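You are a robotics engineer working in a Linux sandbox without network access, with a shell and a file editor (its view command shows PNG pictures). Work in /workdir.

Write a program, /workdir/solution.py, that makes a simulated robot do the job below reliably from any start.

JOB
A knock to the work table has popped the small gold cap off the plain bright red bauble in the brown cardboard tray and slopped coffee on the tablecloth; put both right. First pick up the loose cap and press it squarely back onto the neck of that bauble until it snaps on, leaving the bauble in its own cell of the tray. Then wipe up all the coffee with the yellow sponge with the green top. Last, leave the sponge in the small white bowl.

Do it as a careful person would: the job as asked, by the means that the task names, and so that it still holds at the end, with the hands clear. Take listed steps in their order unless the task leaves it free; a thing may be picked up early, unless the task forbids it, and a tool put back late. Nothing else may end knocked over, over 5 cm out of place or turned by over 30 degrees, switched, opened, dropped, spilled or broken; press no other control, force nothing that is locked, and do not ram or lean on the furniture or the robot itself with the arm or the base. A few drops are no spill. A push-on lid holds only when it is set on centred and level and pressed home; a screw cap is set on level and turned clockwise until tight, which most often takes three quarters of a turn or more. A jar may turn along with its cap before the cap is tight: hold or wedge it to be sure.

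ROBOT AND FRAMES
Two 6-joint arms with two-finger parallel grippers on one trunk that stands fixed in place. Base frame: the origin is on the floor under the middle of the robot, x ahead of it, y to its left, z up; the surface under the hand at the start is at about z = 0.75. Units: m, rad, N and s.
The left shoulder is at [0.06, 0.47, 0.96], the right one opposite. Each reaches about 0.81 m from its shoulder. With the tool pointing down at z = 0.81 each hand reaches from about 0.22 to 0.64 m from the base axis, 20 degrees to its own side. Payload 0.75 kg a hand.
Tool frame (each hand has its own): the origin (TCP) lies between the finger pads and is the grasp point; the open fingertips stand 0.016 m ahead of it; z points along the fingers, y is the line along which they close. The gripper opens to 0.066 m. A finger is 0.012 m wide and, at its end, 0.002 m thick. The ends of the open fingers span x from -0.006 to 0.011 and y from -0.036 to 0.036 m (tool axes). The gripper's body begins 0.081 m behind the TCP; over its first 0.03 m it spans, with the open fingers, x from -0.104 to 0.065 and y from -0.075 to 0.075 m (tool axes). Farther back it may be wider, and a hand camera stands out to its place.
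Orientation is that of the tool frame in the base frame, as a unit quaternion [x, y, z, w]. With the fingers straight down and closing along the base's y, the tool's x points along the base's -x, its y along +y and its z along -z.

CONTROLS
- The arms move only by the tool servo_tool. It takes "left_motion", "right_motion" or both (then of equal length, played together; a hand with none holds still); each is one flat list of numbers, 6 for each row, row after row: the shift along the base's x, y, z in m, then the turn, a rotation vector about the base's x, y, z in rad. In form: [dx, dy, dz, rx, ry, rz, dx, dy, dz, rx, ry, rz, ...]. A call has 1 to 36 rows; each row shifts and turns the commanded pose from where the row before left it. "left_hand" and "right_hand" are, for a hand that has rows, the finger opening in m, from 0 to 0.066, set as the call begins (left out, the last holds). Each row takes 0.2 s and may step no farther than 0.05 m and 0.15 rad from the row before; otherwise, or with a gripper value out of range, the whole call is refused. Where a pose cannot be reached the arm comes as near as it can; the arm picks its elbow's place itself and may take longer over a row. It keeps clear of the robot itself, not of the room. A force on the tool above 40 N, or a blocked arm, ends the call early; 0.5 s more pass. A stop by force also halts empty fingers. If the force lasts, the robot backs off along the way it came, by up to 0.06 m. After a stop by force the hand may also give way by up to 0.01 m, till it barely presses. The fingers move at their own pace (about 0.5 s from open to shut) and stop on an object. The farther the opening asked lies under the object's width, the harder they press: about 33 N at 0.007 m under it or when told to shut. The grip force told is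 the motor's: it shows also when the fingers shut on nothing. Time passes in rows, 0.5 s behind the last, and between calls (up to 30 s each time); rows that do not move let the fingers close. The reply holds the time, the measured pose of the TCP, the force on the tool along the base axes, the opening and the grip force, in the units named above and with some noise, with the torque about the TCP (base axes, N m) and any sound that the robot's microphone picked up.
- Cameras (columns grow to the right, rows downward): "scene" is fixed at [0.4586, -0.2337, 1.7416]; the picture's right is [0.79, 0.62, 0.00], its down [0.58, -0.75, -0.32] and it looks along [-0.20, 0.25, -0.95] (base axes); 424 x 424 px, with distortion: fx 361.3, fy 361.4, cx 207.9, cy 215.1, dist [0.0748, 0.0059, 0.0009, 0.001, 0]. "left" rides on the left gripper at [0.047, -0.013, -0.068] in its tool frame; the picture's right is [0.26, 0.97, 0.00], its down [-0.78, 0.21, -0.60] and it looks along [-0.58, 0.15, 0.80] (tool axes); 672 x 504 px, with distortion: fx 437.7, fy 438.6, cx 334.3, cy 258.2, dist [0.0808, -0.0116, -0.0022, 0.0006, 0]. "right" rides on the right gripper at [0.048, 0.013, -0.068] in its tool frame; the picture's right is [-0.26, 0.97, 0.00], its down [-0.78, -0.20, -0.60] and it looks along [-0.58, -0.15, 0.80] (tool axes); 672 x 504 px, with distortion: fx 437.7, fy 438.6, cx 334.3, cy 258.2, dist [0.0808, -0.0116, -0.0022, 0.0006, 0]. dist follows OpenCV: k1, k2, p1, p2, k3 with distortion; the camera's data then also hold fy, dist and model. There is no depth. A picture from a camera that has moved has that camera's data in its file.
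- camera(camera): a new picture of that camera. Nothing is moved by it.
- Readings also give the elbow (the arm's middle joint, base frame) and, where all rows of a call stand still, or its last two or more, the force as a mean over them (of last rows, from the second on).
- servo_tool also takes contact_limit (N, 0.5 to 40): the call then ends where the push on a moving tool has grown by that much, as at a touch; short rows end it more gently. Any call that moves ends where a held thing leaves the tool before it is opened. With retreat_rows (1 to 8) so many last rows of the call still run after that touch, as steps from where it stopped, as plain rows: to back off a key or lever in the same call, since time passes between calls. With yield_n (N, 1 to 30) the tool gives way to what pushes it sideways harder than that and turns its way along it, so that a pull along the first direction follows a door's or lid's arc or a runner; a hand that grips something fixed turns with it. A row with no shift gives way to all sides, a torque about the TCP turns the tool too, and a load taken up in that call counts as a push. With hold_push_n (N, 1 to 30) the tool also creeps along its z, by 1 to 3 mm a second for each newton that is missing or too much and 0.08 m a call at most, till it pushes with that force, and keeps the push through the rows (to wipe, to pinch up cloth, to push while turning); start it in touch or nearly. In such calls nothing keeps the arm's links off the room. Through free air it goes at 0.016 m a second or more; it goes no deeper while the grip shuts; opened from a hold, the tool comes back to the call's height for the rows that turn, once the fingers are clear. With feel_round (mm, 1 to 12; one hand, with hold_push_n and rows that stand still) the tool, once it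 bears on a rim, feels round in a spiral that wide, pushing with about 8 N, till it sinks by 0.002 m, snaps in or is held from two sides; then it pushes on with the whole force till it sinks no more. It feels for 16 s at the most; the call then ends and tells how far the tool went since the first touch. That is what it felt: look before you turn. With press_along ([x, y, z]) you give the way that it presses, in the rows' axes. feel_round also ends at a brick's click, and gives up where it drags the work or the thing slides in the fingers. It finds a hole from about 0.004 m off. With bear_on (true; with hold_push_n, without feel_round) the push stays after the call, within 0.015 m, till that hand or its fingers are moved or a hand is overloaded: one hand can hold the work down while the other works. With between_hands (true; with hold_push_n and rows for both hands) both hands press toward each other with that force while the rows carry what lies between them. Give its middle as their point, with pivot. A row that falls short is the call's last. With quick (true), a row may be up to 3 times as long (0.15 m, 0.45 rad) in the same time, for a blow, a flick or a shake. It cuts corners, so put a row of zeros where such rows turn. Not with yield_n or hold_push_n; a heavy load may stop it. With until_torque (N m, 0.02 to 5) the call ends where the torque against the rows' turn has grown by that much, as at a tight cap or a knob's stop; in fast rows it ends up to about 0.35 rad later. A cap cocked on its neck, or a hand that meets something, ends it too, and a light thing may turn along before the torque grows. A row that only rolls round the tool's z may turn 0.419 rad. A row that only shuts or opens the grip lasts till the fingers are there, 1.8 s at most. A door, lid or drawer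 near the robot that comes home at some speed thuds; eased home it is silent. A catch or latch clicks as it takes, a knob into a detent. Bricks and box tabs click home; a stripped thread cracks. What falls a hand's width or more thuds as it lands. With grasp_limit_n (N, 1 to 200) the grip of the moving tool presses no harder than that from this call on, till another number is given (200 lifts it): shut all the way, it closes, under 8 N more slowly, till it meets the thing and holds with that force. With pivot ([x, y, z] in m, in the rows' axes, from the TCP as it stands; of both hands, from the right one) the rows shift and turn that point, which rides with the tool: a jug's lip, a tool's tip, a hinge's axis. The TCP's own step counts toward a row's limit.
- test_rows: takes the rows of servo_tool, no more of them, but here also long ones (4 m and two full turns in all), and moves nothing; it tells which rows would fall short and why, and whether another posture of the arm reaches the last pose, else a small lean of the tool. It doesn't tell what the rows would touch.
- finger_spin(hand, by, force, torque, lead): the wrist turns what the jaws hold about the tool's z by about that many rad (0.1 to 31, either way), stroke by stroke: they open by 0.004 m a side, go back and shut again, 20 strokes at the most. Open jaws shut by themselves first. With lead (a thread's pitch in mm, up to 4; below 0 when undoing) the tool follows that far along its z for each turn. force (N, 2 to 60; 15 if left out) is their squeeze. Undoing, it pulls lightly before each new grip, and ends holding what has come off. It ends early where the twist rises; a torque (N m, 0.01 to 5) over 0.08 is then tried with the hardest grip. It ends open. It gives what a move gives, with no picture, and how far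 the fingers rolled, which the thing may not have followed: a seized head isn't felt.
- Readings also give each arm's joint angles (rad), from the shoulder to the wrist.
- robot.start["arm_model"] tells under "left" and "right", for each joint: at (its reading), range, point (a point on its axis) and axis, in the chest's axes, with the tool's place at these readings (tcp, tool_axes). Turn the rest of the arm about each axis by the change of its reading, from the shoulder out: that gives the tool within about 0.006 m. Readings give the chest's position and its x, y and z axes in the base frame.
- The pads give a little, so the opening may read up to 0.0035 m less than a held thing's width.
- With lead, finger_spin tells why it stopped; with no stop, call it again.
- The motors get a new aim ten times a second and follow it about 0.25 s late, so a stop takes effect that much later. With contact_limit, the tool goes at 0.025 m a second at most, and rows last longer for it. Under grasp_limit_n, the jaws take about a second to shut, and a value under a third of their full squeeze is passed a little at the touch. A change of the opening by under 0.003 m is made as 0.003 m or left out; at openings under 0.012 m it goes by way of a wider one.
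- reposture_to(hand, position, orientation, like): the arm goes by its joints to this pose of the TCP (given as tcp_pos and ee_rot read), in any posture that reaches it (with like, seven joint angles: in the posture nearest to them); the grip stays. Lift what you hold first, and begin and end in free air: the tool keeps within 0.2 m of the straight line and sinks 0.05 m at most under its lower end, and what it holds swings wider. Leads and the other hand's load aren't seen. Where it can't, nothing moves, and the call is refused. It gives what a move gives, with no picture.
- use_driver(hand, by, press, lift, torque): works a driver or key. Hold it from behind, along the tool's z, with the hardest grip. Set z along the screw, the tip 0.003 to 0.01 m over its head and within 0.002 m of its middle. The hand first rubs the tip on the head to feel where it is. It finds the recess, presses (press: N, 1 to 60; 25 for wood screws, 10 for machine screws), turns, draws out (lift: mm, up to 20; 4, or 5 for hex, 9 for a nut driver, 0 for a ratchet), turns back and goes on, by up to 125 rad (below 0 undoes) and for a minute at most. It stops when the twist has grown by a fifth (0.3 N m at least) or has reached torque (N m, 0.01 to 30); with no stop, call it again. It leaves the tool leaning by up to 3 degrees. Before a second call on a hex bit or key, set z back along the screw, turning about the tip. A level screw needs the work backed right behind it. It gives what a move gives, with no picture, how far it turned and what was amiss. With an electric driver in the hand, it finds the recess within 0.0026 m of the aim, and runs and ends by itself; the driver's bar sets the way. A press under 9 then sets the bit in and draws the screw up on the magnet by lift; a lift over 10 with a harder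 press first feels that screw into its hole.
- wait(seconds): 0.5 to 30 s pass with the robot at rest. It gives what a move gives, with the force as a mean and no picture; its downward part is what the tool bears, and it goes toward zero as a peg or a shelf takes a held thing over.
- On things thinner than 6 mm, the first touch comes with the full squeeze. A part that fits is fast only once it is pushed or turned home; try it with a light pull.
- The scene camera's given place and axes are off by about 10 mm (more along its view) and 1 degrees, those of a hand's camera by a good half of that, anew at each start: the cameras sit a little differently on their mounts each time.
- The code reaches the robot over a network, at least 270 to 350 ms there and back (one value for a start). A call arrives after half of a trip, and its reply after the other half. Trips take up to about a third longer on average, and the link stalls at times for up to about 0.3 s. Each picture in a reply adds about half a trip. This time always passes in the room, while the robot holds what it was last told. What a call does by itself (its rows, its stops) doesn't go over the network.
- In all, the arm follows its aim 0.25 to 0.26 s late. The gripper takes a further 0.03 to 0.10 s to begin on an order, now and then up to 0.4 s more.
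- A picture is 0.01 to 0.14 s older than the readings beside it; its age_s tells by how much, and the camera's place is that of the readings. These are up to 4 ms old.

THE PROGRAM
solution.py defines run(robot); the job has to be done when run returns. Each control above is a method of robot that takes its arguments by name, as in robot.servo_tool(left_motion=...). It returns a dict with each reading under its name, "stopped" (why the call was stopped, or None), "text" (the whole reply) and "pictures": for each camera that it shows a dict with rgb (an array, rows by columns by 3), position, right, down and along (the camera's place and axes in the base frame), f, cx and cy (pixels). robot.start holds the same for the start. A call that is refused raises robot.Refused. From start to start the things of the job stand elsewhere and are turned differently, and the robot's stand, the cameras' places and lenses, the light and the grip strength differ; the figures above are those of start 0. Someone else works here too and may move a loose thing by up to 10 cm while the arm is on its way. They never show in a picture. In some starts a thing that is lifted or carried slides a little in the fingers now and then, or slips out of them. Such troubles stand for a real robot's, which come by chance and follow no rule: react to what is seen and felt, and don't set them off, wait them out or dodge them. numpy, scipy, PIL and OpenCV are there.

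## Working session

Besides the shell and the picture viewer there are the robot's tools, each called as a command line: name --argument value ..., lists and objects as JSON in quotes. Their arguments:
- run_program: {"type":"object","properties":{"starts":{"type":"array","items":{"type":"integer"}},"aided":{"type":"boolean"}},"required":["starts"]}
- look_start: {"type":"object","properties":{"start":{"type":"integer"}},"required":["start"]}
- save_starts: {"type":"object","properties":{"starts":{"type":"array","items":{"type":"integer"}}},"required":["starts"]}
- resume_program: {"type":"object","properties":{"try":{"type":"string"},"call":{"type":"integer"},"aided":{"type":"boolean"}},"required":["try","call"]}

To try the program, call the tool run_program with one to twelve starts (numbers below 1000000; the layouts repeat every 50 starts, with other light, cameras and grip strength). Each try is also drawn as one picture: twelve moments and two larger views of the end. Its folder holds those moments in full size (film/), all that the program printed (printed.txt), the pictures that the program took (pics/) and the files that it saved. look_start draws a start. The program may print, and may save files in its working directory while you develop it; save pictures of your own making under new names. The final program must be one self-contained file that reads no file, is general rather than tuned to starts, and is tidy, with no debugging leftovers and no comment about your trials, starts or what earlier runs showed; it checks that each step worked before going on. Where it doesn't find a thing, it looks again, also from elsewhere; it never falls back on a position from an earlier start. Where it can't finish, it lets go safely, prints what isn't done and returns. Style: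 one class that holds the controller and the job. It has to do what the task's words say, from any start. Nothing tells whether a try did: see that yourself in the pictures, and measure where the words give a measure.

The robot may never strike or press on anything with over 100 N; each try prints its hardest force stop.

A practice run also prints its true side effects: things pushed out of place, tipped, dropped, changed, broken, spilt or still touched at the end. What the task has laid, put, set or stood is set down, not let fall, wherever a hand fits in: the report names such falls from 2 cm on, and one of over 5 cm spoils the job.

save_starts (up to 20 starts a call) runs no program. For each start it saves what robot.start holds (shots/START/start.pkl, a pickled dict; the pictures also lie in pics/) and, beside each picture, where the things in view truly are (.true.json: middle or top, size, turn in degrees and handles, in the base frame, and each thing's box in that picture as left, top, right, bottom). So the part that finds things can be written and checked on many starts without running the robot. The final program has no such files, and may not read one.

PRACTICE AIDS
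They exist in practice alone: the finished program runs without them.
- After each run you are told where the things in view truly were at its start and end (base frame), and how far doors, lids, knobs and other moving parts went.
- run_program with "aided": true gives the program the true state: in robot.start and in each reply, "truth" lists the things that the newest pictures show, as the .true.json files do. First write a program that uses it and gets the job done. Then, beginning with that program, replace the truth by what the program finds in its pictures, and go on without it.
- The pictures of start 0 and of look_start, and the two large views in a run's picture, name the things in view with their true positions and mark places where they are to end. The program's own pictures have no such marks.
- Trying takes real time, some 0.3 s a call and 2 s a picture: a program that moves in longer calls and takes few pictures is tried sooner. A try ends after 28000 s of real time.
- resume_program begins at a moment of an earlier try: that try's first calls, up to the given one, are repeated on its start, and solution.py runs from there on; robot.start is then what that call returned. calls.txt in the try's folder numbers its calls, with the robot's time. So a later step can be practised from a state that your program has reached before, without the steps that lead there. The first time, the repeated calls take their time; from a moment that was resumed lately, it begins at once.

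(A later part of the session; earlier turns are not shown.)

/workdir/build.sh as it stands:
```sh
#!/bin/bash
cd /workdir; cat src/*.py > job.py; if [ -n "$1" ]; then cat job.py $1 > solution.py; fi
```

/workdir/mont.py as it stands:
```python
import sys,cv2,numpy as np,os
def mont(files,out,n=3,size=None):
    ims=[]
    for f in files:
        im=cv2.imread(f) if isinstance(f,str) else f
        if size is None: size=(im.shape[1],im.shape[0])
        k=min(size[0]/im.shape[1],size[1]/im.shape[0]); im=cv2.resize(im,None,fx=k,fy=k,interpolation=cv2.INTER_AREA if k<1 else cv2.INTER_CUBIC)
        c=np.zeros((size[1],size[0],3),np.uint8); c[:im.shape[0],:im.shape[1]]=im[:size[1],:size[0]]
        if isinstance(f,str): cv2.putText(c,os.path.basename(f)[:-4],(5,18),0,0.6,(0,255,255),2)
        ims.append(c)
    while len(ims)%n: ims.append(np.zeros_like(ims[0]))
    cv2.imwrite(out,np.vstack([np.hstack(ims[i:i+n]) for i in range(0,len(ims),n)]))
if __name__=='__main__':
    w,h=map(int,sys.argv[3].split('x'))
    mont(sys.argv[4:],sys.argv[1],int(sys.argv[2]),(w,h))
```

```bash
cd /workdir && sed -n 1050,1300p solution.py
```

```text
            return None
        self.settle(hand, foot + 0.025 * UP, DOWNWARD, 0.003, 4)
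        self.move(hand, foot + 0.008 * UP, DOWNWARD)
        self.dip(hand, NOWHERE, foot[2] - 0.006, rest=False)
        foot[2] = self.pose(hand)[0][2]
        self.dip(hand, NOWHERE, foot[2] + 0.006)
        self.move(hand, foot + 0.010 * UP, DOWNWARD)
        foot = self.cap_on_cloth(self.look(hand), foot, 0.008)
        if foot is None:
            return None
        self.settle(hand, foot + 0.002 * UP, DOWNWARD, 0.001, 6)
        self.grip(hand, 0, 200)
        if not self.has_cap(hand):
            self.grip(hand, 0.04)
            return None
        self.arms[hand].laden = True
        tip, axes = self.pose(hand)
        return axes.T @ (foot + 0.001 * UP - tip) * [1, 0, 1]

    def cap_on_cloth(self, view, foot, leeway):
        sight = self.find_cap(view, foot + 0.004 * UP, leeway)
        return None if sight is None else view.eye + sight * (foot[2] + 0.004 - view.eye[2]) / sight[2] - 0.004 * UP

    def has_cap(self, hand):
        return 0.012 < self.opening(hand) < 0.0175

    def see_ball(self, held=None):
        """Look at the bauble from where the hand is and note its middle; None if it doesn't show."""
        view = self.look("left")
        view.hidden = self.finger_mask(view) | (held is not None and self.cap_mask(view, held))
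        ball = self.find_ball(view, self.ball, 0, view.hidden) or self.find_ball(view, self.ball, 0.015, view.hidden)
        if ball is None:
            return None
        self.ball = ball.centre
        return view

    def come_over_ball(self, held):
        view, patch = self.locate("left", self.spot_bauble, "red bauble", self.ball)
        self.ball = patch.centre
        self.move("left", self.ball + 0.09 * UP, DOWNWARD)
        view = self.look("left")
        hidden = self.finger_mask(view) | (held is not None and self.cap_mask(view, held))
        self.learn_lean("left", view)
        ball = self.find_ball(view, self.ball, 0.02, hidden)
        if ball:
            self.ball = ball.centre

    def set_cap_on(self, held):
        """Try the cap on the neck with light touches till it sinks, press it, and let go.

        If the cap has cocked in the fingers or the neck leans, the cap goes back on the cloth; that gives False.
        """
        hand, axis, axes, lost, first, deep = "left", UP, DOWNWARD, True, None, 0.0025
        for _ in range(12):
            if lost and self.has_cap(hand):
                self.come_over_ball(held)
            lost = True
            if not self.has_cap(hand):
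                self.let_go(hand, 0.03)
                return True
            self.move(hand, self.ball + NECK_RISE * axis + [0.006, 0, 0.040] - axes @ held, axes)
            view = self.see_ball(held)
            neck = view and self.find_neck(view, self.ball, view.hidden)
            if not neck:
                continue
            first = first or view
            if not self.sits_as_before(view, first) or (view is not first and neck.axis[2] < np.cos(0.07)):
                break
            axis, axes = neck.axis, self.swing(UP, UP + neck.axis) @ DOWNWARD
            self.move(hand, self.ball + NECK_RISE * axis + [0.001, -0.0007, 0.005] - axes @ held, axes)
            view = self.see_ball(held)
            seen = view and self.find_held(view, held, AHEAD)
            if seen is None:
                continue
            held, mouth, lost = seen, self.ball + NECK_RISE * axis + next(self.aims), False
            depth = self.touch_neck(held, mouth, axes, deep)
            if depth > deep:
                for force in (6, 10, 13):
                    if self.snapped or self.sunk(held, mouth) > deep + 0.003 or not self.press(hand, force * UP):
                        break
                self.press(hand, NOWHERE)
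                self.let_go(hand, 0.03)
                return True
            deep = min(deep, max(depth + 0.0023, 0.001))
            self.dip(hand, held, mouth[2] + 0.005)
        self.cap = self.set_down(hand, self.ball - 0.1 * AHEAD)
        self.right_bare_neck()
        return False

    def right_bare_neck(self):
        """The cap hardly takes on a leaning neck, so the empty fingers set it upright."""
        for height in (0.075, 0.07, 0.085, 0.075):
            self.travel("left", self.ball + height * UP + 0.006 * AHEAD)
            view = self.see_ball()
            neck = view and self.find_neck(view, self.ball, view.hidden)
            if neck and neck.axis[2] > np.cos(0.05):
                return
            if neck:
                self.set_upright(neck.axis, NECK_RISE - 0.0025)

    def touch_neck(self, held, mouth, axes, deep):
        """Lower the cap with a few newtons, and once more where it is nearly deep; gives how far it sank."""
        self.line_up(held, mouth, axes)
        lever = self.point("left", held)[1][2, 1]
        reach = np.clip(6.0 * lever ** 2 / STIFFNESS[1], 0.004, 0.006)
        self.dip("left", held, mouth[2] - reach, rest=False)
        if -0.0012 < self.sunk(held, mouth) - deep < 0.0002:
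            self.dip("left", held, mouth[2] - reach - 0.002, rest=False)
        return self.sunk(held, mouth)

    def sunk(self, held, mouth):
        return mouth[2] - self.point("left", held)[0][2]

    def line_up(self, held, mouth, axes):
        """Nudge the base joint and the wrist till a dip of the shoulder would land the cap on the mouth."""
        for _ in range(8):
            angles = self.joints("left")
            foot, jacobian = self.point("left", held)
            slant = jacobian[:, 1] / jacobian[2, 1]
            landing = (jacobian - np.outer(slant, jacobian[2]))[:2, [0, 4]]
            change = np.zeros(6)
            change[[0, 4]] = np.linalg.solve(landing, (mouth - foot + slant * (foot - mouth)[2])[:2])
            size = np.abs(change) * np.linalg.norm(jacobian, axis=0)
            if size.max() > 0.003 or not 0.0015 < (foot - mouth)[2] < 0.008:
                self.move("left", mouth + 0.004 * slant - axes @ held, axes)
            elif size.max() > 0.0003:
                change[size <= 0.0003] = 0
                self.steer("left", [angles + change / 2, angles + change])
            else:
                break

    def along(self, axis):
        """The left tool's axes, tipped so that the fingers point down a leaning axis, as far as there is room."""
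        lean, axes = self.turn_of(self.swing(UP, axis)), self.pose("left")[1]
        return self.turn(self.unit(lean) * min(np.linalg.norm(lean), 0.38)) @ self.swing(-axes[:, 2], UP) @ axes

    def cap_on_neck(self):
        """The way from the bauble's middle to the cap on it; None if the neck is bare.

        The hand turns crosswise, so that its fingers face the flat sides of the cap's loop.
        """
        axis, axes = None, CROSSWISE
        self.travel("left", self.ball + 0.08 * UP, self.along(UP))
        self.move("left", self.ball + 0.09 * UP, axes)
        self.learn_lean("left", self.look("left"))
        for height in (0.07, 0.075, 0.09):
            self.travel("left", self.ball - height * axes[:, 2], axes)
            view = self.see_ball()
            crown = view and self.find_crown(view, self.ball, view.hidden)
            if crown:
                axis, before, axes = crown.axis, axes, self.along(crown.axis)
                if axes[:, 2] @ before[:, 2] > np.cos(0.12):
                    break
        return axis

    def press_from_above(self, axis):
        """Straddle the cap's loop, so that the fingertips bear on its shoulders, and push it home."""
        hand, axes = "left", self.along(axis)
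        top = self.ball + (NECK_RISE - 0.0035 + CAP_HEIGHT) * axis
        for _ in range(4):
            self.move(hand, top + 0.015 * axis, axes, left_hand=0.024)
            self.line_up(NOWHERE, top - 0.0005 * axes[:, 0], axes)
            for _ in range(3):
                if self.sunk(NOWHERE, top) < -0.002:
                    self.dip(hand, NOWHERE, top[2] + 0.0012, learn=True)
            if self.grip(hand, 0.008) < 0.012:
                self.dip(hand, NOWHERE, top[2] - 0.002, rest=False)
                through_foot = self.unit(top - self.ball + BALL_RADIUS * UP)
                for force in (8, 13, 17, 21, 25):
                    strayed = np.linalg.norm(self.pose(hand)[0] - top) > 0.005
                    if self.snapped or strayed or not self.press(hand, force * through_foot):
                        break
                self.press(hand, NOWHERE)
                self.dip(hand, NOWHERE, self.pose(hand)[0][2] + 0.002)
                self.grip(hand, 0.024)
                return
            top += max(0.0007 - self.sunk(NOWHERE, top), 0) * axis
            self.grip(hand, 0.024)

    def set_upright(self, axis, rise):
        """Take a leaning bauble by its cap or its neck, that far from its middle, and turn it about the middle."""
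        hand, axes = "left", self.along(axis)
        hold = self.ball + rise * axis
        self.move(hand, hold - 0.02 * axes[:, 2], axes, left_hand=0.026)
        self.settle(hand, hold, axes, 0.0015)
        if self.grip(hand, 0, 15) > 0.008:
            tip, axes = self.pose(hand)
            turns = self.turn(np.outer(np.linspace(0.1, 1, 10), self.turn_of(self.swing(axis, UP))))
            self.follow(hand, [(self.ball + turn @ (tip - self.ball) - 0.001 * UP, turn @ axes) for turn in turns])
        self.grip(hand, 0.026)
    # ----------------------------------------------- the coffee and the sponge

    def wipe_up(self):
        """Wipe till the scene camera shows no stain; the bowl is measured first, while the hand can still see."""
        hand = "right"
        self.free_hand("left")
        coffee = self.locate(hand, self.spot_coffee, "coffee", back=0.025)[1]
        fix, view = self.arms[hand].fix, self.survey()
        shift = self.scene_shift(self.spot_coffee(view), coffee.centre)
        home = [bowl.centre + shift for bowl in self.spot_bowl(view)]
        self.find_bowl(hand)
        spill, wiped = coffee.points, False
        for _ in range(9):
            view = self.survey()
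            self.follow_bowl(view)
            if self.gaps(self.bowl.centre, spill) < BOWL_LEEWAY:
                self.set_bowl_aside(hand, spill, home[0] if home else self.bowl.centre)
                continue
            spill = np.vstack([spill] + [patch.points + shift for patch in self.spot_coffee(view)
                                         if self.gaps(patch.centre + shift, spill) < 0.01])
            stains = [stain.points + shift for stain in self.spot_stains(view, spill - shift)]
            if wiped and not stains:
                return
            self.take_sponge(hand)
            self.arms[hand].fix = fix
            self.wipe(hand, np.vstack(stains) if wiped else spill, spill, shift)
            wiped = self.has_sponge(hand)
        raise RuntimeError("stains remain")

    def stow_sponge(self):
        hand = "right"
        for _ in range(5):
            if self.bowl is None:
                self.find_bowl(hand)
            self.take_sponge(hand)
            seat = self.carry_to_bowl(hand)
            if seat is None:
                self.bowl = None
            elif self.has_sponge(hand):
                self.put_sponge(hand, *seat)
                if self.tuck_in(hand) and self.bowl_is_filled():
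                    return
        raise RuntimeError("it would not stay there")

    def scene_shift(self, patches, place):
        """How far a place that a hand has found lies from where the scene camera shows it."""
        shifts = [place - patch.centre for patch in patches if np.linalg.norm(place - patch.centre) < 0.07]
        return shifts[0] if shifts else NOWHERE

    def free_hand(self, hand):
        """Set down whatever a hand holds; gives its place, or None."""
        place = None
        if self.arms[hand].laden and self.now[hand + "_grip_force"] > 3:
            place = self.set_down(hand, self.pose(hand)[0])
        self.let_go(hand)
        return place

    def take_sponge(self, hand):
        """Grip the sponge across its width, low down, so that its underside stays flat."""
        arm = self.arms[hand]
        if arm.laden and self.has_sponge(hand):
```

```bash
cd /workdir && sed -n 1300,1573p solution.py; ls runs | tail -14; awk 'length > 120' solution.py | wc -l
```

```text
        if arm.laden and self.has_sponge(hand):
            return
        guess = self.free_hand(hand)
        for _ in range(5):
            view, patch = self.locate(hand, self.spot_sponge, "sponge", guess)
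            guess, self.is_top, self.sponge_handled = patch.centre, patch.colour, True
            sponge = self.find_sponge(view, patch)
            if self.lies_level(sponge) and self.straddle(hand, sponge):
                place = self.pose(hand)[0]
                self.grip(hand, SQUEEZE, 200)
                self.grip(hand, SQUEEZE)
                arm.laden = True
                self.move(hand, place + 0.04 * UP, step=0.012)
                if self.has_sponge(hand):
                    table = self.table
                    near = np.linalg.norm(table.points - place, axis=-1) < 0.1
                    table.cloth |= self.widened(table, self.is_top(table.red, table.green, table.blue) & near, 0.012)
                    return
                self.move(hand, place + 0.008 * UP, step=0.012)
                self.leave_sponge(hand, sponge.centre[2])
        raise RuntimeError("the sponge could not be picked up")

    def leave_sponge(self, hand, height):
        """Open and rise above the sponge's top; if it comes along on a finger, strip it off with the other one."""
        place, axes = self.pose(hand)
        top = np.r_[place[:2], height]
        for attempt in range(6):
            self.let_go(hand)
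            self.move(hand, top + 0.024 * UP, axes, 0.006, learn=False)
            view = self.look(hand)
            tips = TIP + np.outer([-1, 1], [0, OPEN / 2 - 0.0015, 0]) - [0, 0, 0.002]
            spots = self.pixels(view, view.tcp + tips @ view.tool.T)
            if self.sample(self.is_sponge(*self.colours(view, 2)) * 1.0, spots).max() < 0.5:
                return
            self.move(hand, top + 0.005 * UP, axes, 0.006, learn=False)
            self.grip(hand, 0.042)
            self.move(hand, top - (0.004 + 0.002 * attempt) * UP, axes, 0.006, learn=False)
        raise RuntimeError("the sponge clings to the fingers")

    def across_sponge(self, sponge, ahead):
        """The tool's axes for fingers that point at the sponge's top and close across its width."""
        return self.swing(UP, sponge.up) @ self.facing(sponge.way * np.sign(sponge.way @ ahead))

    def straddle(self, hand, sponge):
        """Ease the open fingers down the sponge's sides; it barely fits, so a finger that dents it starts again."""
        axes = self.across_sponge(sponge, self.outreach(hand, sponge.centre))
        self.settle(hand, sponge.centre + 0.04 * sponge.up, axes, 0.003, 3)
        aside = 0.0
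        for _ in range(6):
            for rise in (0.012, 0.004):
                sponge = self.find_sponge(self.look(hand), sponge)
                if not self.lies_level(sponge):
                    return False
                axes = self.across_sponge(sponge, -axes[:, 0])
                middle = sponge.centre + aside * axes[:, 1]
                for _ in range(6):
                    self.move(hand, middle + rise * sponge.up, axes)
                    if abs((self.pose(hand)[0] - middle) @ axes[:, 1]) < 0.1 * rise:
                        break
            for depth, step in ((0.008, 0.003), (SPONGE[2] - SPONGE_HOLD, 0.005)):
                self.move(hand, middle - depth * sponge.up, axes, step, learn=False)
                dented = self.dents(self.look(hand), middle) > 0.0007
                if dented.any():
                    break
            else:
                return True
            aside += 0.0005 * (dented @ [-1, 1])
            self.leave_sponge(hand, middle[2])
        return False

    def has_sponge(self, hand):
        """Whether the top, and no side, shows before and behind the fingers, as when it is held flat."""
        view = self.look(hand)
        colours, hidden = self.colours(view, 2), self.finger_mask(view)

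        def share(mask, xs, ys):
            points = [(TIP[0] + x, y, TIP[2] + SPONGE_HOLD - SPONGE[2]) for x in xs for y in ys]
            return self.sample(mask * 1.0, self.pixels(view, view.tcp + np.array(points) @ view.tool.T)).mean()

        top, between = self.is_top(*colours), np.linspace(-0.02, 0.02, 21)
        ends = [share(top, end * np.array([0.012, 0.02, 0.028]), (-0.01, 0, 0.01)) for end in (-1, 1)]
        sides = share(self.is_sponge(*colours) & ~top & ~hidden, between, between)
        return min(ends) > 0.7 and sides < 0.02

    @staticmethod
    def gaps(places, points):
        """The level distance from each place to the nearest of some points."""
        return cKDTree(np.reshape(points, (-1, 3))[:, :2]).query(places[..., :2])[0]

    @staticmethod
    def filled_in(stops, step):
        """The straight ways from stop to stop, as places that lie at most a step apart."""
        return np.vstack([np.linspace(start, goal, 2 + int(np.linalg.norm(goal - start) / step))[1:]
                          for start, goal in zip(stops, stops[1:])])

    def strokes(self, hand, wet, spill, shift):
        """The way to face and a round of places, so that the sponge covers what is wet and touches nothing."""
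        table = self.table
        places = table.points + shift
        bare = binary_closing(table.cloth | (self.gaps(places, spill) < 0.016), np.ones((5, 5)))
        free = np.uint8(~self.widened(table, ~bare | (self.gaps(places, self.bowl.centre) < BOWL_RADIUS), 0.007))
        within_reach = np.linalg.norm(self.outreach(hand, places), axis=-1) < REACH
        cells = (np.indices((61, 61, 1)).transpose(1, 2, 3, 0)[:, :, 0] - [30, 30, 0]) * table.step
        middle, plans = wet.mean(0), []
        for angle in np.radians([0, 15, -15, 30, -30, 45, -45, 60, -60, 75, -75, 90]):
            frame = self.turn(angle * UP) @ self.facing(self.outreach(hand, middle)) @ DOWNWARD
            footprint = np.uint8(np.all(np.abs(cells @ frame) <= np.array(SPONGE) / 2, axis=-1))
            allowed = places[(cv2.erode(free, footprint) > 0) & within_reach]
            if not len(allowed):
                continue
            low, high = (wet @ frame).min(0) - [0, 0.004, 0], (wet @ frame).max(0) + [0, 0.004, 0]
            near, far = sorted((min(low[0] + 0.028, high[0]), max(high[0] - 0.028, low[0])))
            corners = [(near, low[1]), (near, high[1]), (far, high[1]), (far, low[1]), (near, low[1])]
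            wanted = self.filled_in(np.c_[corners, [TABLE_Z] * 5] @ frame.T, 0.009)
            misses, nearest = cKDTree(allowed).query(wanted)
            lap = allowed[nearest]
            if np.linalg.norm(lap - np.roll(lap, 1, 0), axis=1).max() < 0.025:
                offsets = np.abs((wet[:, None] - lap) @ frame) - np.array(SPONGE) / 2
                missed = np.maximum(offsets[..., :2].max(2).min(1) + 0.008, 0)
                plans.append((misses.mean() + 3 * missed.max() + 0.003 * abs(angle), frame[:, 0], lap))
        if not plans:
            raise RuntimeError("there is no room to wipe")
        return min(plans, key=lambda plan: plan[0])[1:]

    def wipe(self, hand, wet, spill, shift):
        """Rub round over the wet places, twice one way and twice the other."""
        way, places = self.strokes(hand, wet, spill, shift)
        axes, places = self.facing(way), places + (SPONGE_HOLD - 0.004) * UP
        self.travel(hand, places[0] + 0.03 * UP, axes)
        self.move(hand, places[0] + 0.012 * UP, axes)
        for lap in (places, places, places[::-1], places[::-1]):
            stops = self.filled_in([self.pose(hand)[0], *lap, lap[0]], 0.012)
            if not self.follow(hand, [(stop, axes) for stop in stops], learn=False, rest=False):
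                break
        self.move(hand, self.pose(hand)[0] + 0.04 * UP, step=0.012)

    # ------------------------------------------------------------- the bowl

    def find_bowl(self, hand, guess=None):
        """Measure the bowl from the very posture in which the sponge will be left, for the readings change with it."""
        self.free_hand(hand)
        for _ in range(5):
            guess = self.locate(hand, self.spot_bowl, "bowl", guess, 0.015)[1].centre
            self.bowl = SimpleNamespace(centre=guess, fix=self.arms[hand].fix, measured=True)
            for _ in range(2):
                self.hover_over_bowl(hand)
                rim = self.find_rim(self.look(hand), self.bowl.centre)
                self.bowl.centre = rim.centre
            if rim.score > 1.15:
                break
        self.bowl.shift = self.scene_shift(self.spot_bowl(self.survey()), self.bowl.centre)

    def follow_bowl(self, view):
        """Whether the scene camera shows the empty bowl; if it has been moved, its new place is noted."""
        places = [bowl.centre + self.bowl.shift for bowl in self.spot_bowl(view)]
        if places and self.gaps(self.bowl.centre, places) > 0.008:
            self.bowl.centre, self.bowl.measured = places[0], False
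        return bool(places)

    def set_bowl_aside(self, hand, spill, home):
        """Move a bowl that stands in the way of the wiping to a free place, the nearest to where it stood at first."""
        if self.arms[hand].laden or not self.bowl.measured:
            self.find_bowl(hand, self.bowl.centre)
        places = self.table.points + self.bowl.shift
        from_bowl, from_spill = self.gaps(places, self.bowl.centre), self.gaps(places, spill)
        room = self.clearance(self.table, self.table.cloth | (from_bowl < BOWL_RADIUS + 0.025) | (from_spill < 0.03))
        fits = (room > BOWL_RADIUS + 0.018) & (from_spill > BOWL_LEEWAY + 0.015)
        fits &= np.linalg.norm(self.outreach(hand, places), axis=-1) < REACH - 0.03
        if not fits.any():
            raise RuntimeError("there is no room for the bowl")
        self.shift_bowl(hand, places[fits][self.gaps(places[fits], home).argmin()])

    def shift_bowl(self, hand, goal):
        """Pinch the rim at one side, and carry the bowl just above the cloth."""
        self.arms[hand].fix = self.bowl.fix
        shift = (goal - self.bowl.centre) * [1, 1, 0]
        axes = self.facing(self.outreach(hand, self.bowl.centre + shift / 2))
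        hold = self.bowl.centre - (BOWL_RADIUS - 0.003) * axes[:, 1] - 0.010 * UP
        self.travel(hand, hold + 0.05 * UP, axes, **{hand + "_hand": 0.03})
        self.settle(hand, hold + 0.025 * UP, axes, 0.003, 3)
        self.move(hand, hold, axes, 0.008)
        self.grip(hand, 0, 15)
        for stop in (hold + 0.008 * UP, hold + shift + 0.008 * UP, hold + shift):
            self.move(hand, stop, axes, 0.012)
        self.grip(hand, 0.03)
        self.move(hand, hold + shift + 0.04 * UP, axes, 0.012)
        self.find_bowl(hand, self.bowl.centre + shift)

    def hover_over_bowl(self, hand):
        """Bring the fingertips above the place where they lay the sponge on the rim; gives that place."""
        self.arms[hand].fix = self.bowl.fix
        seat = self.bowl.centre + (SPONGE_HOLD + 0.001) * UP
        axes = self.facing(self.outreach(hand, seat))
        self.travel(hand, seat + 0.04 * UP, axes)
        self.settle(hand, seat + 0.014 * UP, axes, 0.0015, 4)
        return seat, axes

    def carry_to_bowl(self, hand):
        """Bring the sponge over the bowl, wherever that stands by now; None if no camera makes sure of it."""
        for _ in range(2):
            shows = self.follow_bowl(self.survey())
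            seat = self.hover_over_bowl(hand)
            if self.rim_beneath(self.look(hand), self.bowl.centre):
                return seat
        return seat if shows and self.bowl.measured else None

    def put_sponge(self, hand, seat, axes):
        """Lay the sponge on the rim, take it anew by the top of one end, and let that end sink into the bowl.

        It is too long to go in level, and the open fingers barely clear it: this way it slides out of them by itself.
        """
        outward = -axes[:, 0]
        self.move(hand, seat, axes, 0.005)
        self.grip(hand, OPEN)
        self.move(hand, seat - 0.024 * outward + 0.011 * UP, axes, 0.004)
        laid = SimpleNamespace(centre=self.bowl.centre + SPONGE[2] * UP, way=outward)
        seen = self.find_sponge(self.look(hand), laid)
        off = (seen.centre - laid.centre) * [1, 1, 0] if self.lies_level(seen) else NOWHERE
        self.grip(hand, 0.046)
        place = self.pose(hand)[0]
        goal = place + OVERHANG * outward - np.clip(off, -0.012, 0.012)
        self.move(hand, place + 0.008 * UP, axes, 0.005)
        self.settle(hand, goal + 0.008 * UP, axes, 0.002, 3, step=0.008)
        self.move(hand, goal + 0.001 * UP, axes, 0.005)
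        self.leave_sponge(hand, laid.centre[2])

    def tuck_in(self, hand):
        """Nudge a sponge that still rests on the rim till one end has sunk; False if it is not on the bowl."""
        for _ in range(5):
            view = self.look_down_at(hand, self.bowl.centre)
            patch = self.sponge_at(view, self.bowl.centre)
            sponge = patch and self.find_sponge(view, patch)
            if patch is None or (self.lies_level(sponge) and sponge.centre[2] < self.bowl.centre[2]):
                return False
            if sponge is None or sponge.up[2] < np.cos(0.5):
                return True
            self.nudge(hand, sponge)
        return not self.lies_level(sponge)

    def nudge(self, hand, sponge):
        """With shut fingers, push a level sponge farther off the middle, or press down the low end of a tilted one."""
        off = (sponge.centre - self.bowl.centre) * [1, 1, 0]
        way = sponge.way * np.sign(sponge.way @ (off + 0.08 * UP))
        if self.lies_level(sponge):
            end = sponge.centre - (SPONGE[0] / 2 + 0.005) * way - SPONGE[2] / 2 * UP
            start, goal = end - 0.012 * way, end + max(OVERHANG - off @ way, 0.004) * way
            stops = [start + 0.03 * UP, start, goal, start]
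        else:
            end = sponge.centre - 0.028 * way
            stops = [end + 0.02 * UP, end, end - 0.015 * UP + 0.004 * way, end]
        axes = self.facing(self.outreach(hand, end))
        self.settle(hand, stops[0], axes, 0.003, 3, **{hand + "_hand": 0.008})
        for stop in stops[1:] + stops[:1]:
            self.move(hand, stop, axes, 0.005)
        self.grip(hand, OPEN)

    def bowl_is_filled(self):
        """Whether the scene camera, too, shows the sponge at the bowl's place, and no empty bowl."""
        view = self.survey()
        return bool(self.sponge_at(view, self.bowl.centre - self.bowl.shift)) and all(
            bowl.score < 0.7 for bowl in self.spot_bowl(view))

    def sponge_at(self, view, rim):
        plan = self.plan(view, rim[2] + 0.012)
        patches = self.patches(plan, self.is_sponge(plan.red, plan.green, plan.blue), 0.0005, 0.004)
        return next((patch for patch in patches if np.linalg.norm((patch.centre - rim)[:2]) < 0.04), None)

    @staticmethod
    def lies_level(sponge):
        return sponge is not None and sponge.up[2] > np.cos(0.25)


def run(robot):
    Job(robot).run()
065_start330
065_start331
066_start332
066_start333
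066_start334
066_start335
066_start336
066_start337
066_start338
066_start339
066_start340
066_start341
066_start342
066_start343
0
```

```bash
cd /workdir && ls runs/066_start332 runs/066_start332/film | head -50; cat lg.sh; cat vw.py; cat runs/066_start332/printed.txt | cut -c1-200 | head -70
```

```text
runs/066_start332:
calls.txt
film
film.png
log.txt
pics
printed.txt
solution.py
views.pkl

runs/066_start332/film:
00_0s.png
01_19s.png
02_44s.png
03_68s.png
04_93s.png
05_118s.png
06_146s.png
07_162s.png
08_188s.png
09_227s.png
10_269s.png
11_310s.png
#!/bin/bash
# lg.sh runprefix [pattern]
pat=${2:-'TOUCH|sits_as_before False|press \(|heard|cap_on_neck|put_cap|press_from|!!|find_neck None|find_held None'}
for d in runs/$1*; do echo "== $d"; grep -v '   \.' $d/log.txt | grep -E "$pat" | sed "s/('sponge'[^)]*)//; s/  */ /g" | cut -c1-150; done
import sys,pickle,numpy as np,cv2
from mont import mont
# vw.py run cols WxH crop(x0,y0,x1,y1|-) idx...
V=pickle.load(open(sys.argv[1]+'/views.pkl','rb')); w,h=map(int,sys.argv[3].split('x'))
idx=[]
for a in sys.argv[5:]:
    if ':' in a: l,u=a.split(':'); idx+=list(range(int(l),min(int(u),len(V))))
    else: idx.append(int(a))
ims=[]
for i in idx or range(len(V)):
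    c,t,v=V[i][:3]; im=v.rgb[...,::-1].copy()
    if sys.argv[4]!='-' and c!='scene': x0,y0,x1,y1=map(int,sys.argv[4].split(',')); im=im[y0:y1,x0:x1]
    k=min(w/im.shape[1],h/im.shape[0]); im=cv2.resize(im,None,fx=k,fy=k,interpolation=cv2.INTER_CUBIC if k>1 else cv2.INTER_AREA)
    cv2.putText(im,f'{i} t{t:.0f}',(4,16),0,.55,(0,255,255),2); ims.append(im)
mont(ims,'tmp/a.png',int(sys.argv[2]),(w,h)); print(len(V))
Done: cap on, coffee wiped up, sponge in the bowl.
```

View /workdir/runs/066_start332/film.png

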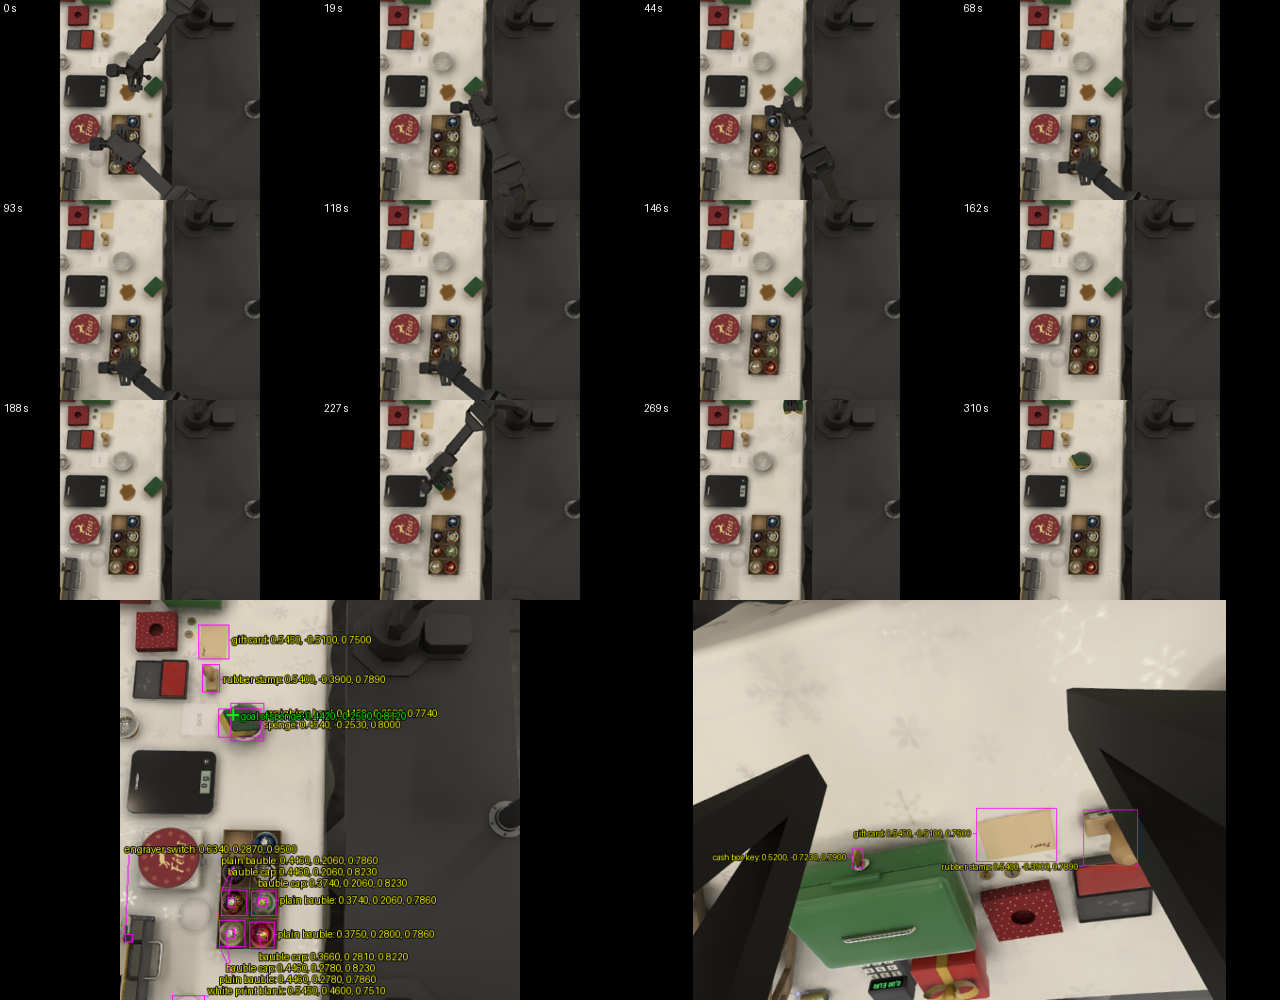

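```bash
cd /workdir && grep -v '   \.' runs/066_start332/log.txt | cut -c1-190 | head -90
```

```text
t10   look 0 scene 
t10 spot_bowl ({centre=[ 416.4 -249.4  799. ] way=[   0. 1000.    0.] length=0.009 width=0.009 score=0.8319})
t10 spot_bauble ({centre=[352. 288. 784.] way=[1000.    0.    0.] length=0.054 width=0.05 score=0.9811})
t10 > take_cap (left)
t12 > locate (left spot_cap cap None)
t12   look 1 scene 
t12 spot_bowl ({centre=[ 416.3 -249.2  799. ] way=[   0. 1000.    0.] length=0.009 width=0.009 score=0.836})
t12 spot_cap ({centre=[266.3  31.  755. ] way=[   0. 1000.    0.] length=0.0165 width=0.012 score=0.1907} {centre=[ 581.3 -554.8  755. ] way=[707.1 707.1   0. ] length=0.01635 width=0.01635 
t19   look 2 left []
t19 find_vertical {up=[-58.5  21.4 998.1] doubt=0.008493}
t19 spot_cap ({centre=[282.8  13.  755. ] way=[1000.    0.    0.] length=0.018 width=0.0165 score=0.2355})
t19 locate (view {centre=[282.8  13.  755. ] way=[1000.    0.    0.] length=0.018 width=0.0165 score=0.2355})
t19 cap_on_cloth [283.1  12.9 750. ]
t23   look 3 left []
t23 cap_on_cloth [285.3  13.8 750. ]
t39   look 4 left []
t39 cap_on_cloth [286.   13.8 748.7]
t44 take_cap [0.1 0.  1.1]
t44 > set_cap_on ([0.1 0.  1.1])
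t44 > locate (left spot_bauble red bauble [352. 288. 784.])
t49   look 5 left []
t49 find_vertical {up=[  5.3 -24.3 999.7] doubt=0.006465}
t49 spot_bauble ({centre=[375.5 275.5 784. ] way=[316.2 948.7   0. ] length=0.05766 width=0.05196 score=0.7946})
t49 locate (view {centre=[375.5 275.5 784. ] way=[316.2 948.7   0. ] length=0.05766 width=0.05196 score=0.7946})
t52   look 6 left []
t52 find_vertical {up=[   1.4   -6.2 1000. ] doubt=0.006146}
t56   look 7 left []
t56 find_neck {axis=[   3.6   -2.1 1000. ] share=0.7361}
t56 sits_as_before True
t59   look 8 left []
t59 find_held [-0.7  0.   1.1]
t65 TOUCH False off [ 0.3 -0.5  0.1] aim [-1.   0.1 35. ] held [-0.7  0.   1.1] F [-1.8  0.1  9.7]
t70   look 9 left []
t70 find_neck {axis=[   7.5    4.3 1000. ] share=0.5556}
t70 sits_as_before True
t73   look 10 left []
t73 find_held [-0.7  0.   1.1]
t90 TOUCH False off [-0.   0.   0.1] aim [-0.8  0.5 35. ] held [-0.7  0.   1.1] F [-0.6  1.6  9.5]
t95   look 11 left []
t95 find_neck {axis=[  9.8   8.4 999.9] share=0.625}
t95 sits_as_before True
t98   look 12 left []
t98 find_held [-0.7  0.   1.1]
t117 TOUCH True off [-2.6  1.4 -4.4] aim [-0.4  0.5 35. ] held [-0.7  0.   1.1] F [-1.   0.5  9.6]
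t117 > press (left [   0.    0. 6000.])
t118 press True
t118 > press (left [    0.     0. 10000.])
t120 !! heard: snap
t120 press True
t120 > press (left [0. 0. 0.])
t121 press True
t122 set_cap_on True
t131   look 13 left []
t131 find_vertical {up=[ 16.7  35.8 999.2] doubt=0.004685}
t134   look 14 left []
t138   look 15 left []
t138 cap_on_neck [-237.7   33.7  970.8]
t140 > locate (right spot_coffee coffee)
t146   look 16 scene 
t146 spot_bowl ({centre=[ 416.3 -249.2  799. ] way=[   0. 1000.    0.] length=0.009 width=0.009 score=0.8389})
t146 spot_coffee ({centre=[386. -89. 750.] way=[    0. -1000.     0.] length=0.088 width=0.082 score=0.6189})
t152   look 17 right []
t152 find_vertical {up=[ 51.2 -27.9 998.3] doubt=0.007144}
t152 spot_coffee ({centre=[ 411. -104.  750.] way=[   0. 1000.    0.] length=0.09 width=0.084 score=0.6172} {centre=[444.  92. 750.] way=[   0. 1000.    0.] length=0.142 width=0.13 score=0.4
t152 locate (view {centre=[ 411. -104.  750.] way=[   0. 1000.    0.] length=0.09 width=0.084 score=0.6172})
t159   look 18 scene 
t159 spot_bowl ({centre=[ 416.3 -249.1  799. ] way=[   0. 1000.    0.] length=0.009 width=0.009 score=0.8355})
t159 spot_coffee ({centre=[387. -89. 750.] way=[   0. 1000.    0.] length=0.088 width=0.08 score=0.6196})
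t159 scene_shift [ 24. -15.   0.]
t159 spot_bowl ({centre=[ 416.3 -249.1  799. ] way=[   0. 1000.    0.] length=0.009 width=0.009 score=0.8355})
t162 > locate (right spot_bowl bowl None)
t162   look 19 scene 
t162 spot_bowl ({centre=[ 416.2 -249.1  799. ] way=[   0. 1000.    0.] length=0.009 width=0.009 score=0.8338})
t162 spot_bowl ({centre=[ 416.2 -249.1  799. ] way=[   0. 1000.    0.] length=0.009 width=0.009 score=0.8338})
t167   look 20 right []
t167 find_vertical {up=[ -8.9 -16.6 999.8] doubt=0.005434}
t167 spot_bowl ({centre=[ 430.  -263.7  799. ] way=[919.1 393.9   0. ] length=0.03341 width=0.02632 score=0.981})
t167 locate (view {centre=[ 430.  -263.7  799. ] way=[919.1 393.9   0. ] length=0.03341 width=0.02632 score=0.981})
t174   look 21 right []
t174 find_rim {centre=[ 442.  -261.7  801. ] score=2.4}
t179   look 22 right []
t179 find_rim {centre=[ 442.  -261.7  801. ] score=1.965}
t186   look 23 scene 
t186 spot_bowl ({centre=[ 416.1 -249.1  799. ] way=[   0. 1000.    0.] length=0.0105 width=0.0105 score=0.8344})
t186 spot_bowl ({centre=[ 416.1 -249.1  799. ] way=[   0. 1000.    0.] length=0.0105 width=0.0105 score=0.8344})
t186 scene_shift [ 25.9 -12.5   2. ]
t186   look 24 scene 
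t186 spot_bowl ({centre=[ 416.3 -249.2  799. ] way=[   0. 1000.    0.] length=0.009 width=0.009 score=0.8432})
t186 spot_bowl ({centre=[ 416.3 -249.2  799. ] way=[   0. 1000.    0.] length=0.009 width=0.009 score=0.8432})
t186 spot_coffee ({centre=[386. -89. 750.] way=[    0. -1000.     0.] length=0.088 width=0.082 score=0.6194})
```

```bash
cd /workdir && sed -i 's/^        self.grip(hand, 0.026)$/&/' src/40_cap.py && tail -c 60 src/40_cap.py | od -c | tail -4; [ -n "$(tail -n1 src/40_cap.py)" ] && echo >> src/40_cap.py; ./build.sh main.py && grep -n -B2 'the coffee and the sponge' solution.py && python -m pyflakes solution.py; python -c "import ast;ast.parse(open('solution.py').read())" && cp solution.py final_v3.py; grep -n 'print\|open(\|pickle\|truth' solution.py
```

```text
0000020   n       i   n       t   u   r   n   s   ]   )  \n            
0000040                       s   e   l   f   .   g   r   i   p   (   h
0000060   a   n   d   ,       0   .   0   2   6   )  \n
0000074
1239-        self.grip(hand, 0.026)
1240-
1241:    # ----------------------------------------------- the coffee and the sponge
84:        print("Not done: " + "; ".join(undone) if undone else "Done: cap on, coffee wiped up, sponge in the bowl.")
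1407:            footprint = np.uint8(np.all(np.abs(cells @ frame) <= np.array(SPONGE) / 2, axis=-1))
1408:            allowed = places[(cv2.erode(free, footprint) > 0) & within_reach]
python3.13: No module named pyflakes
```

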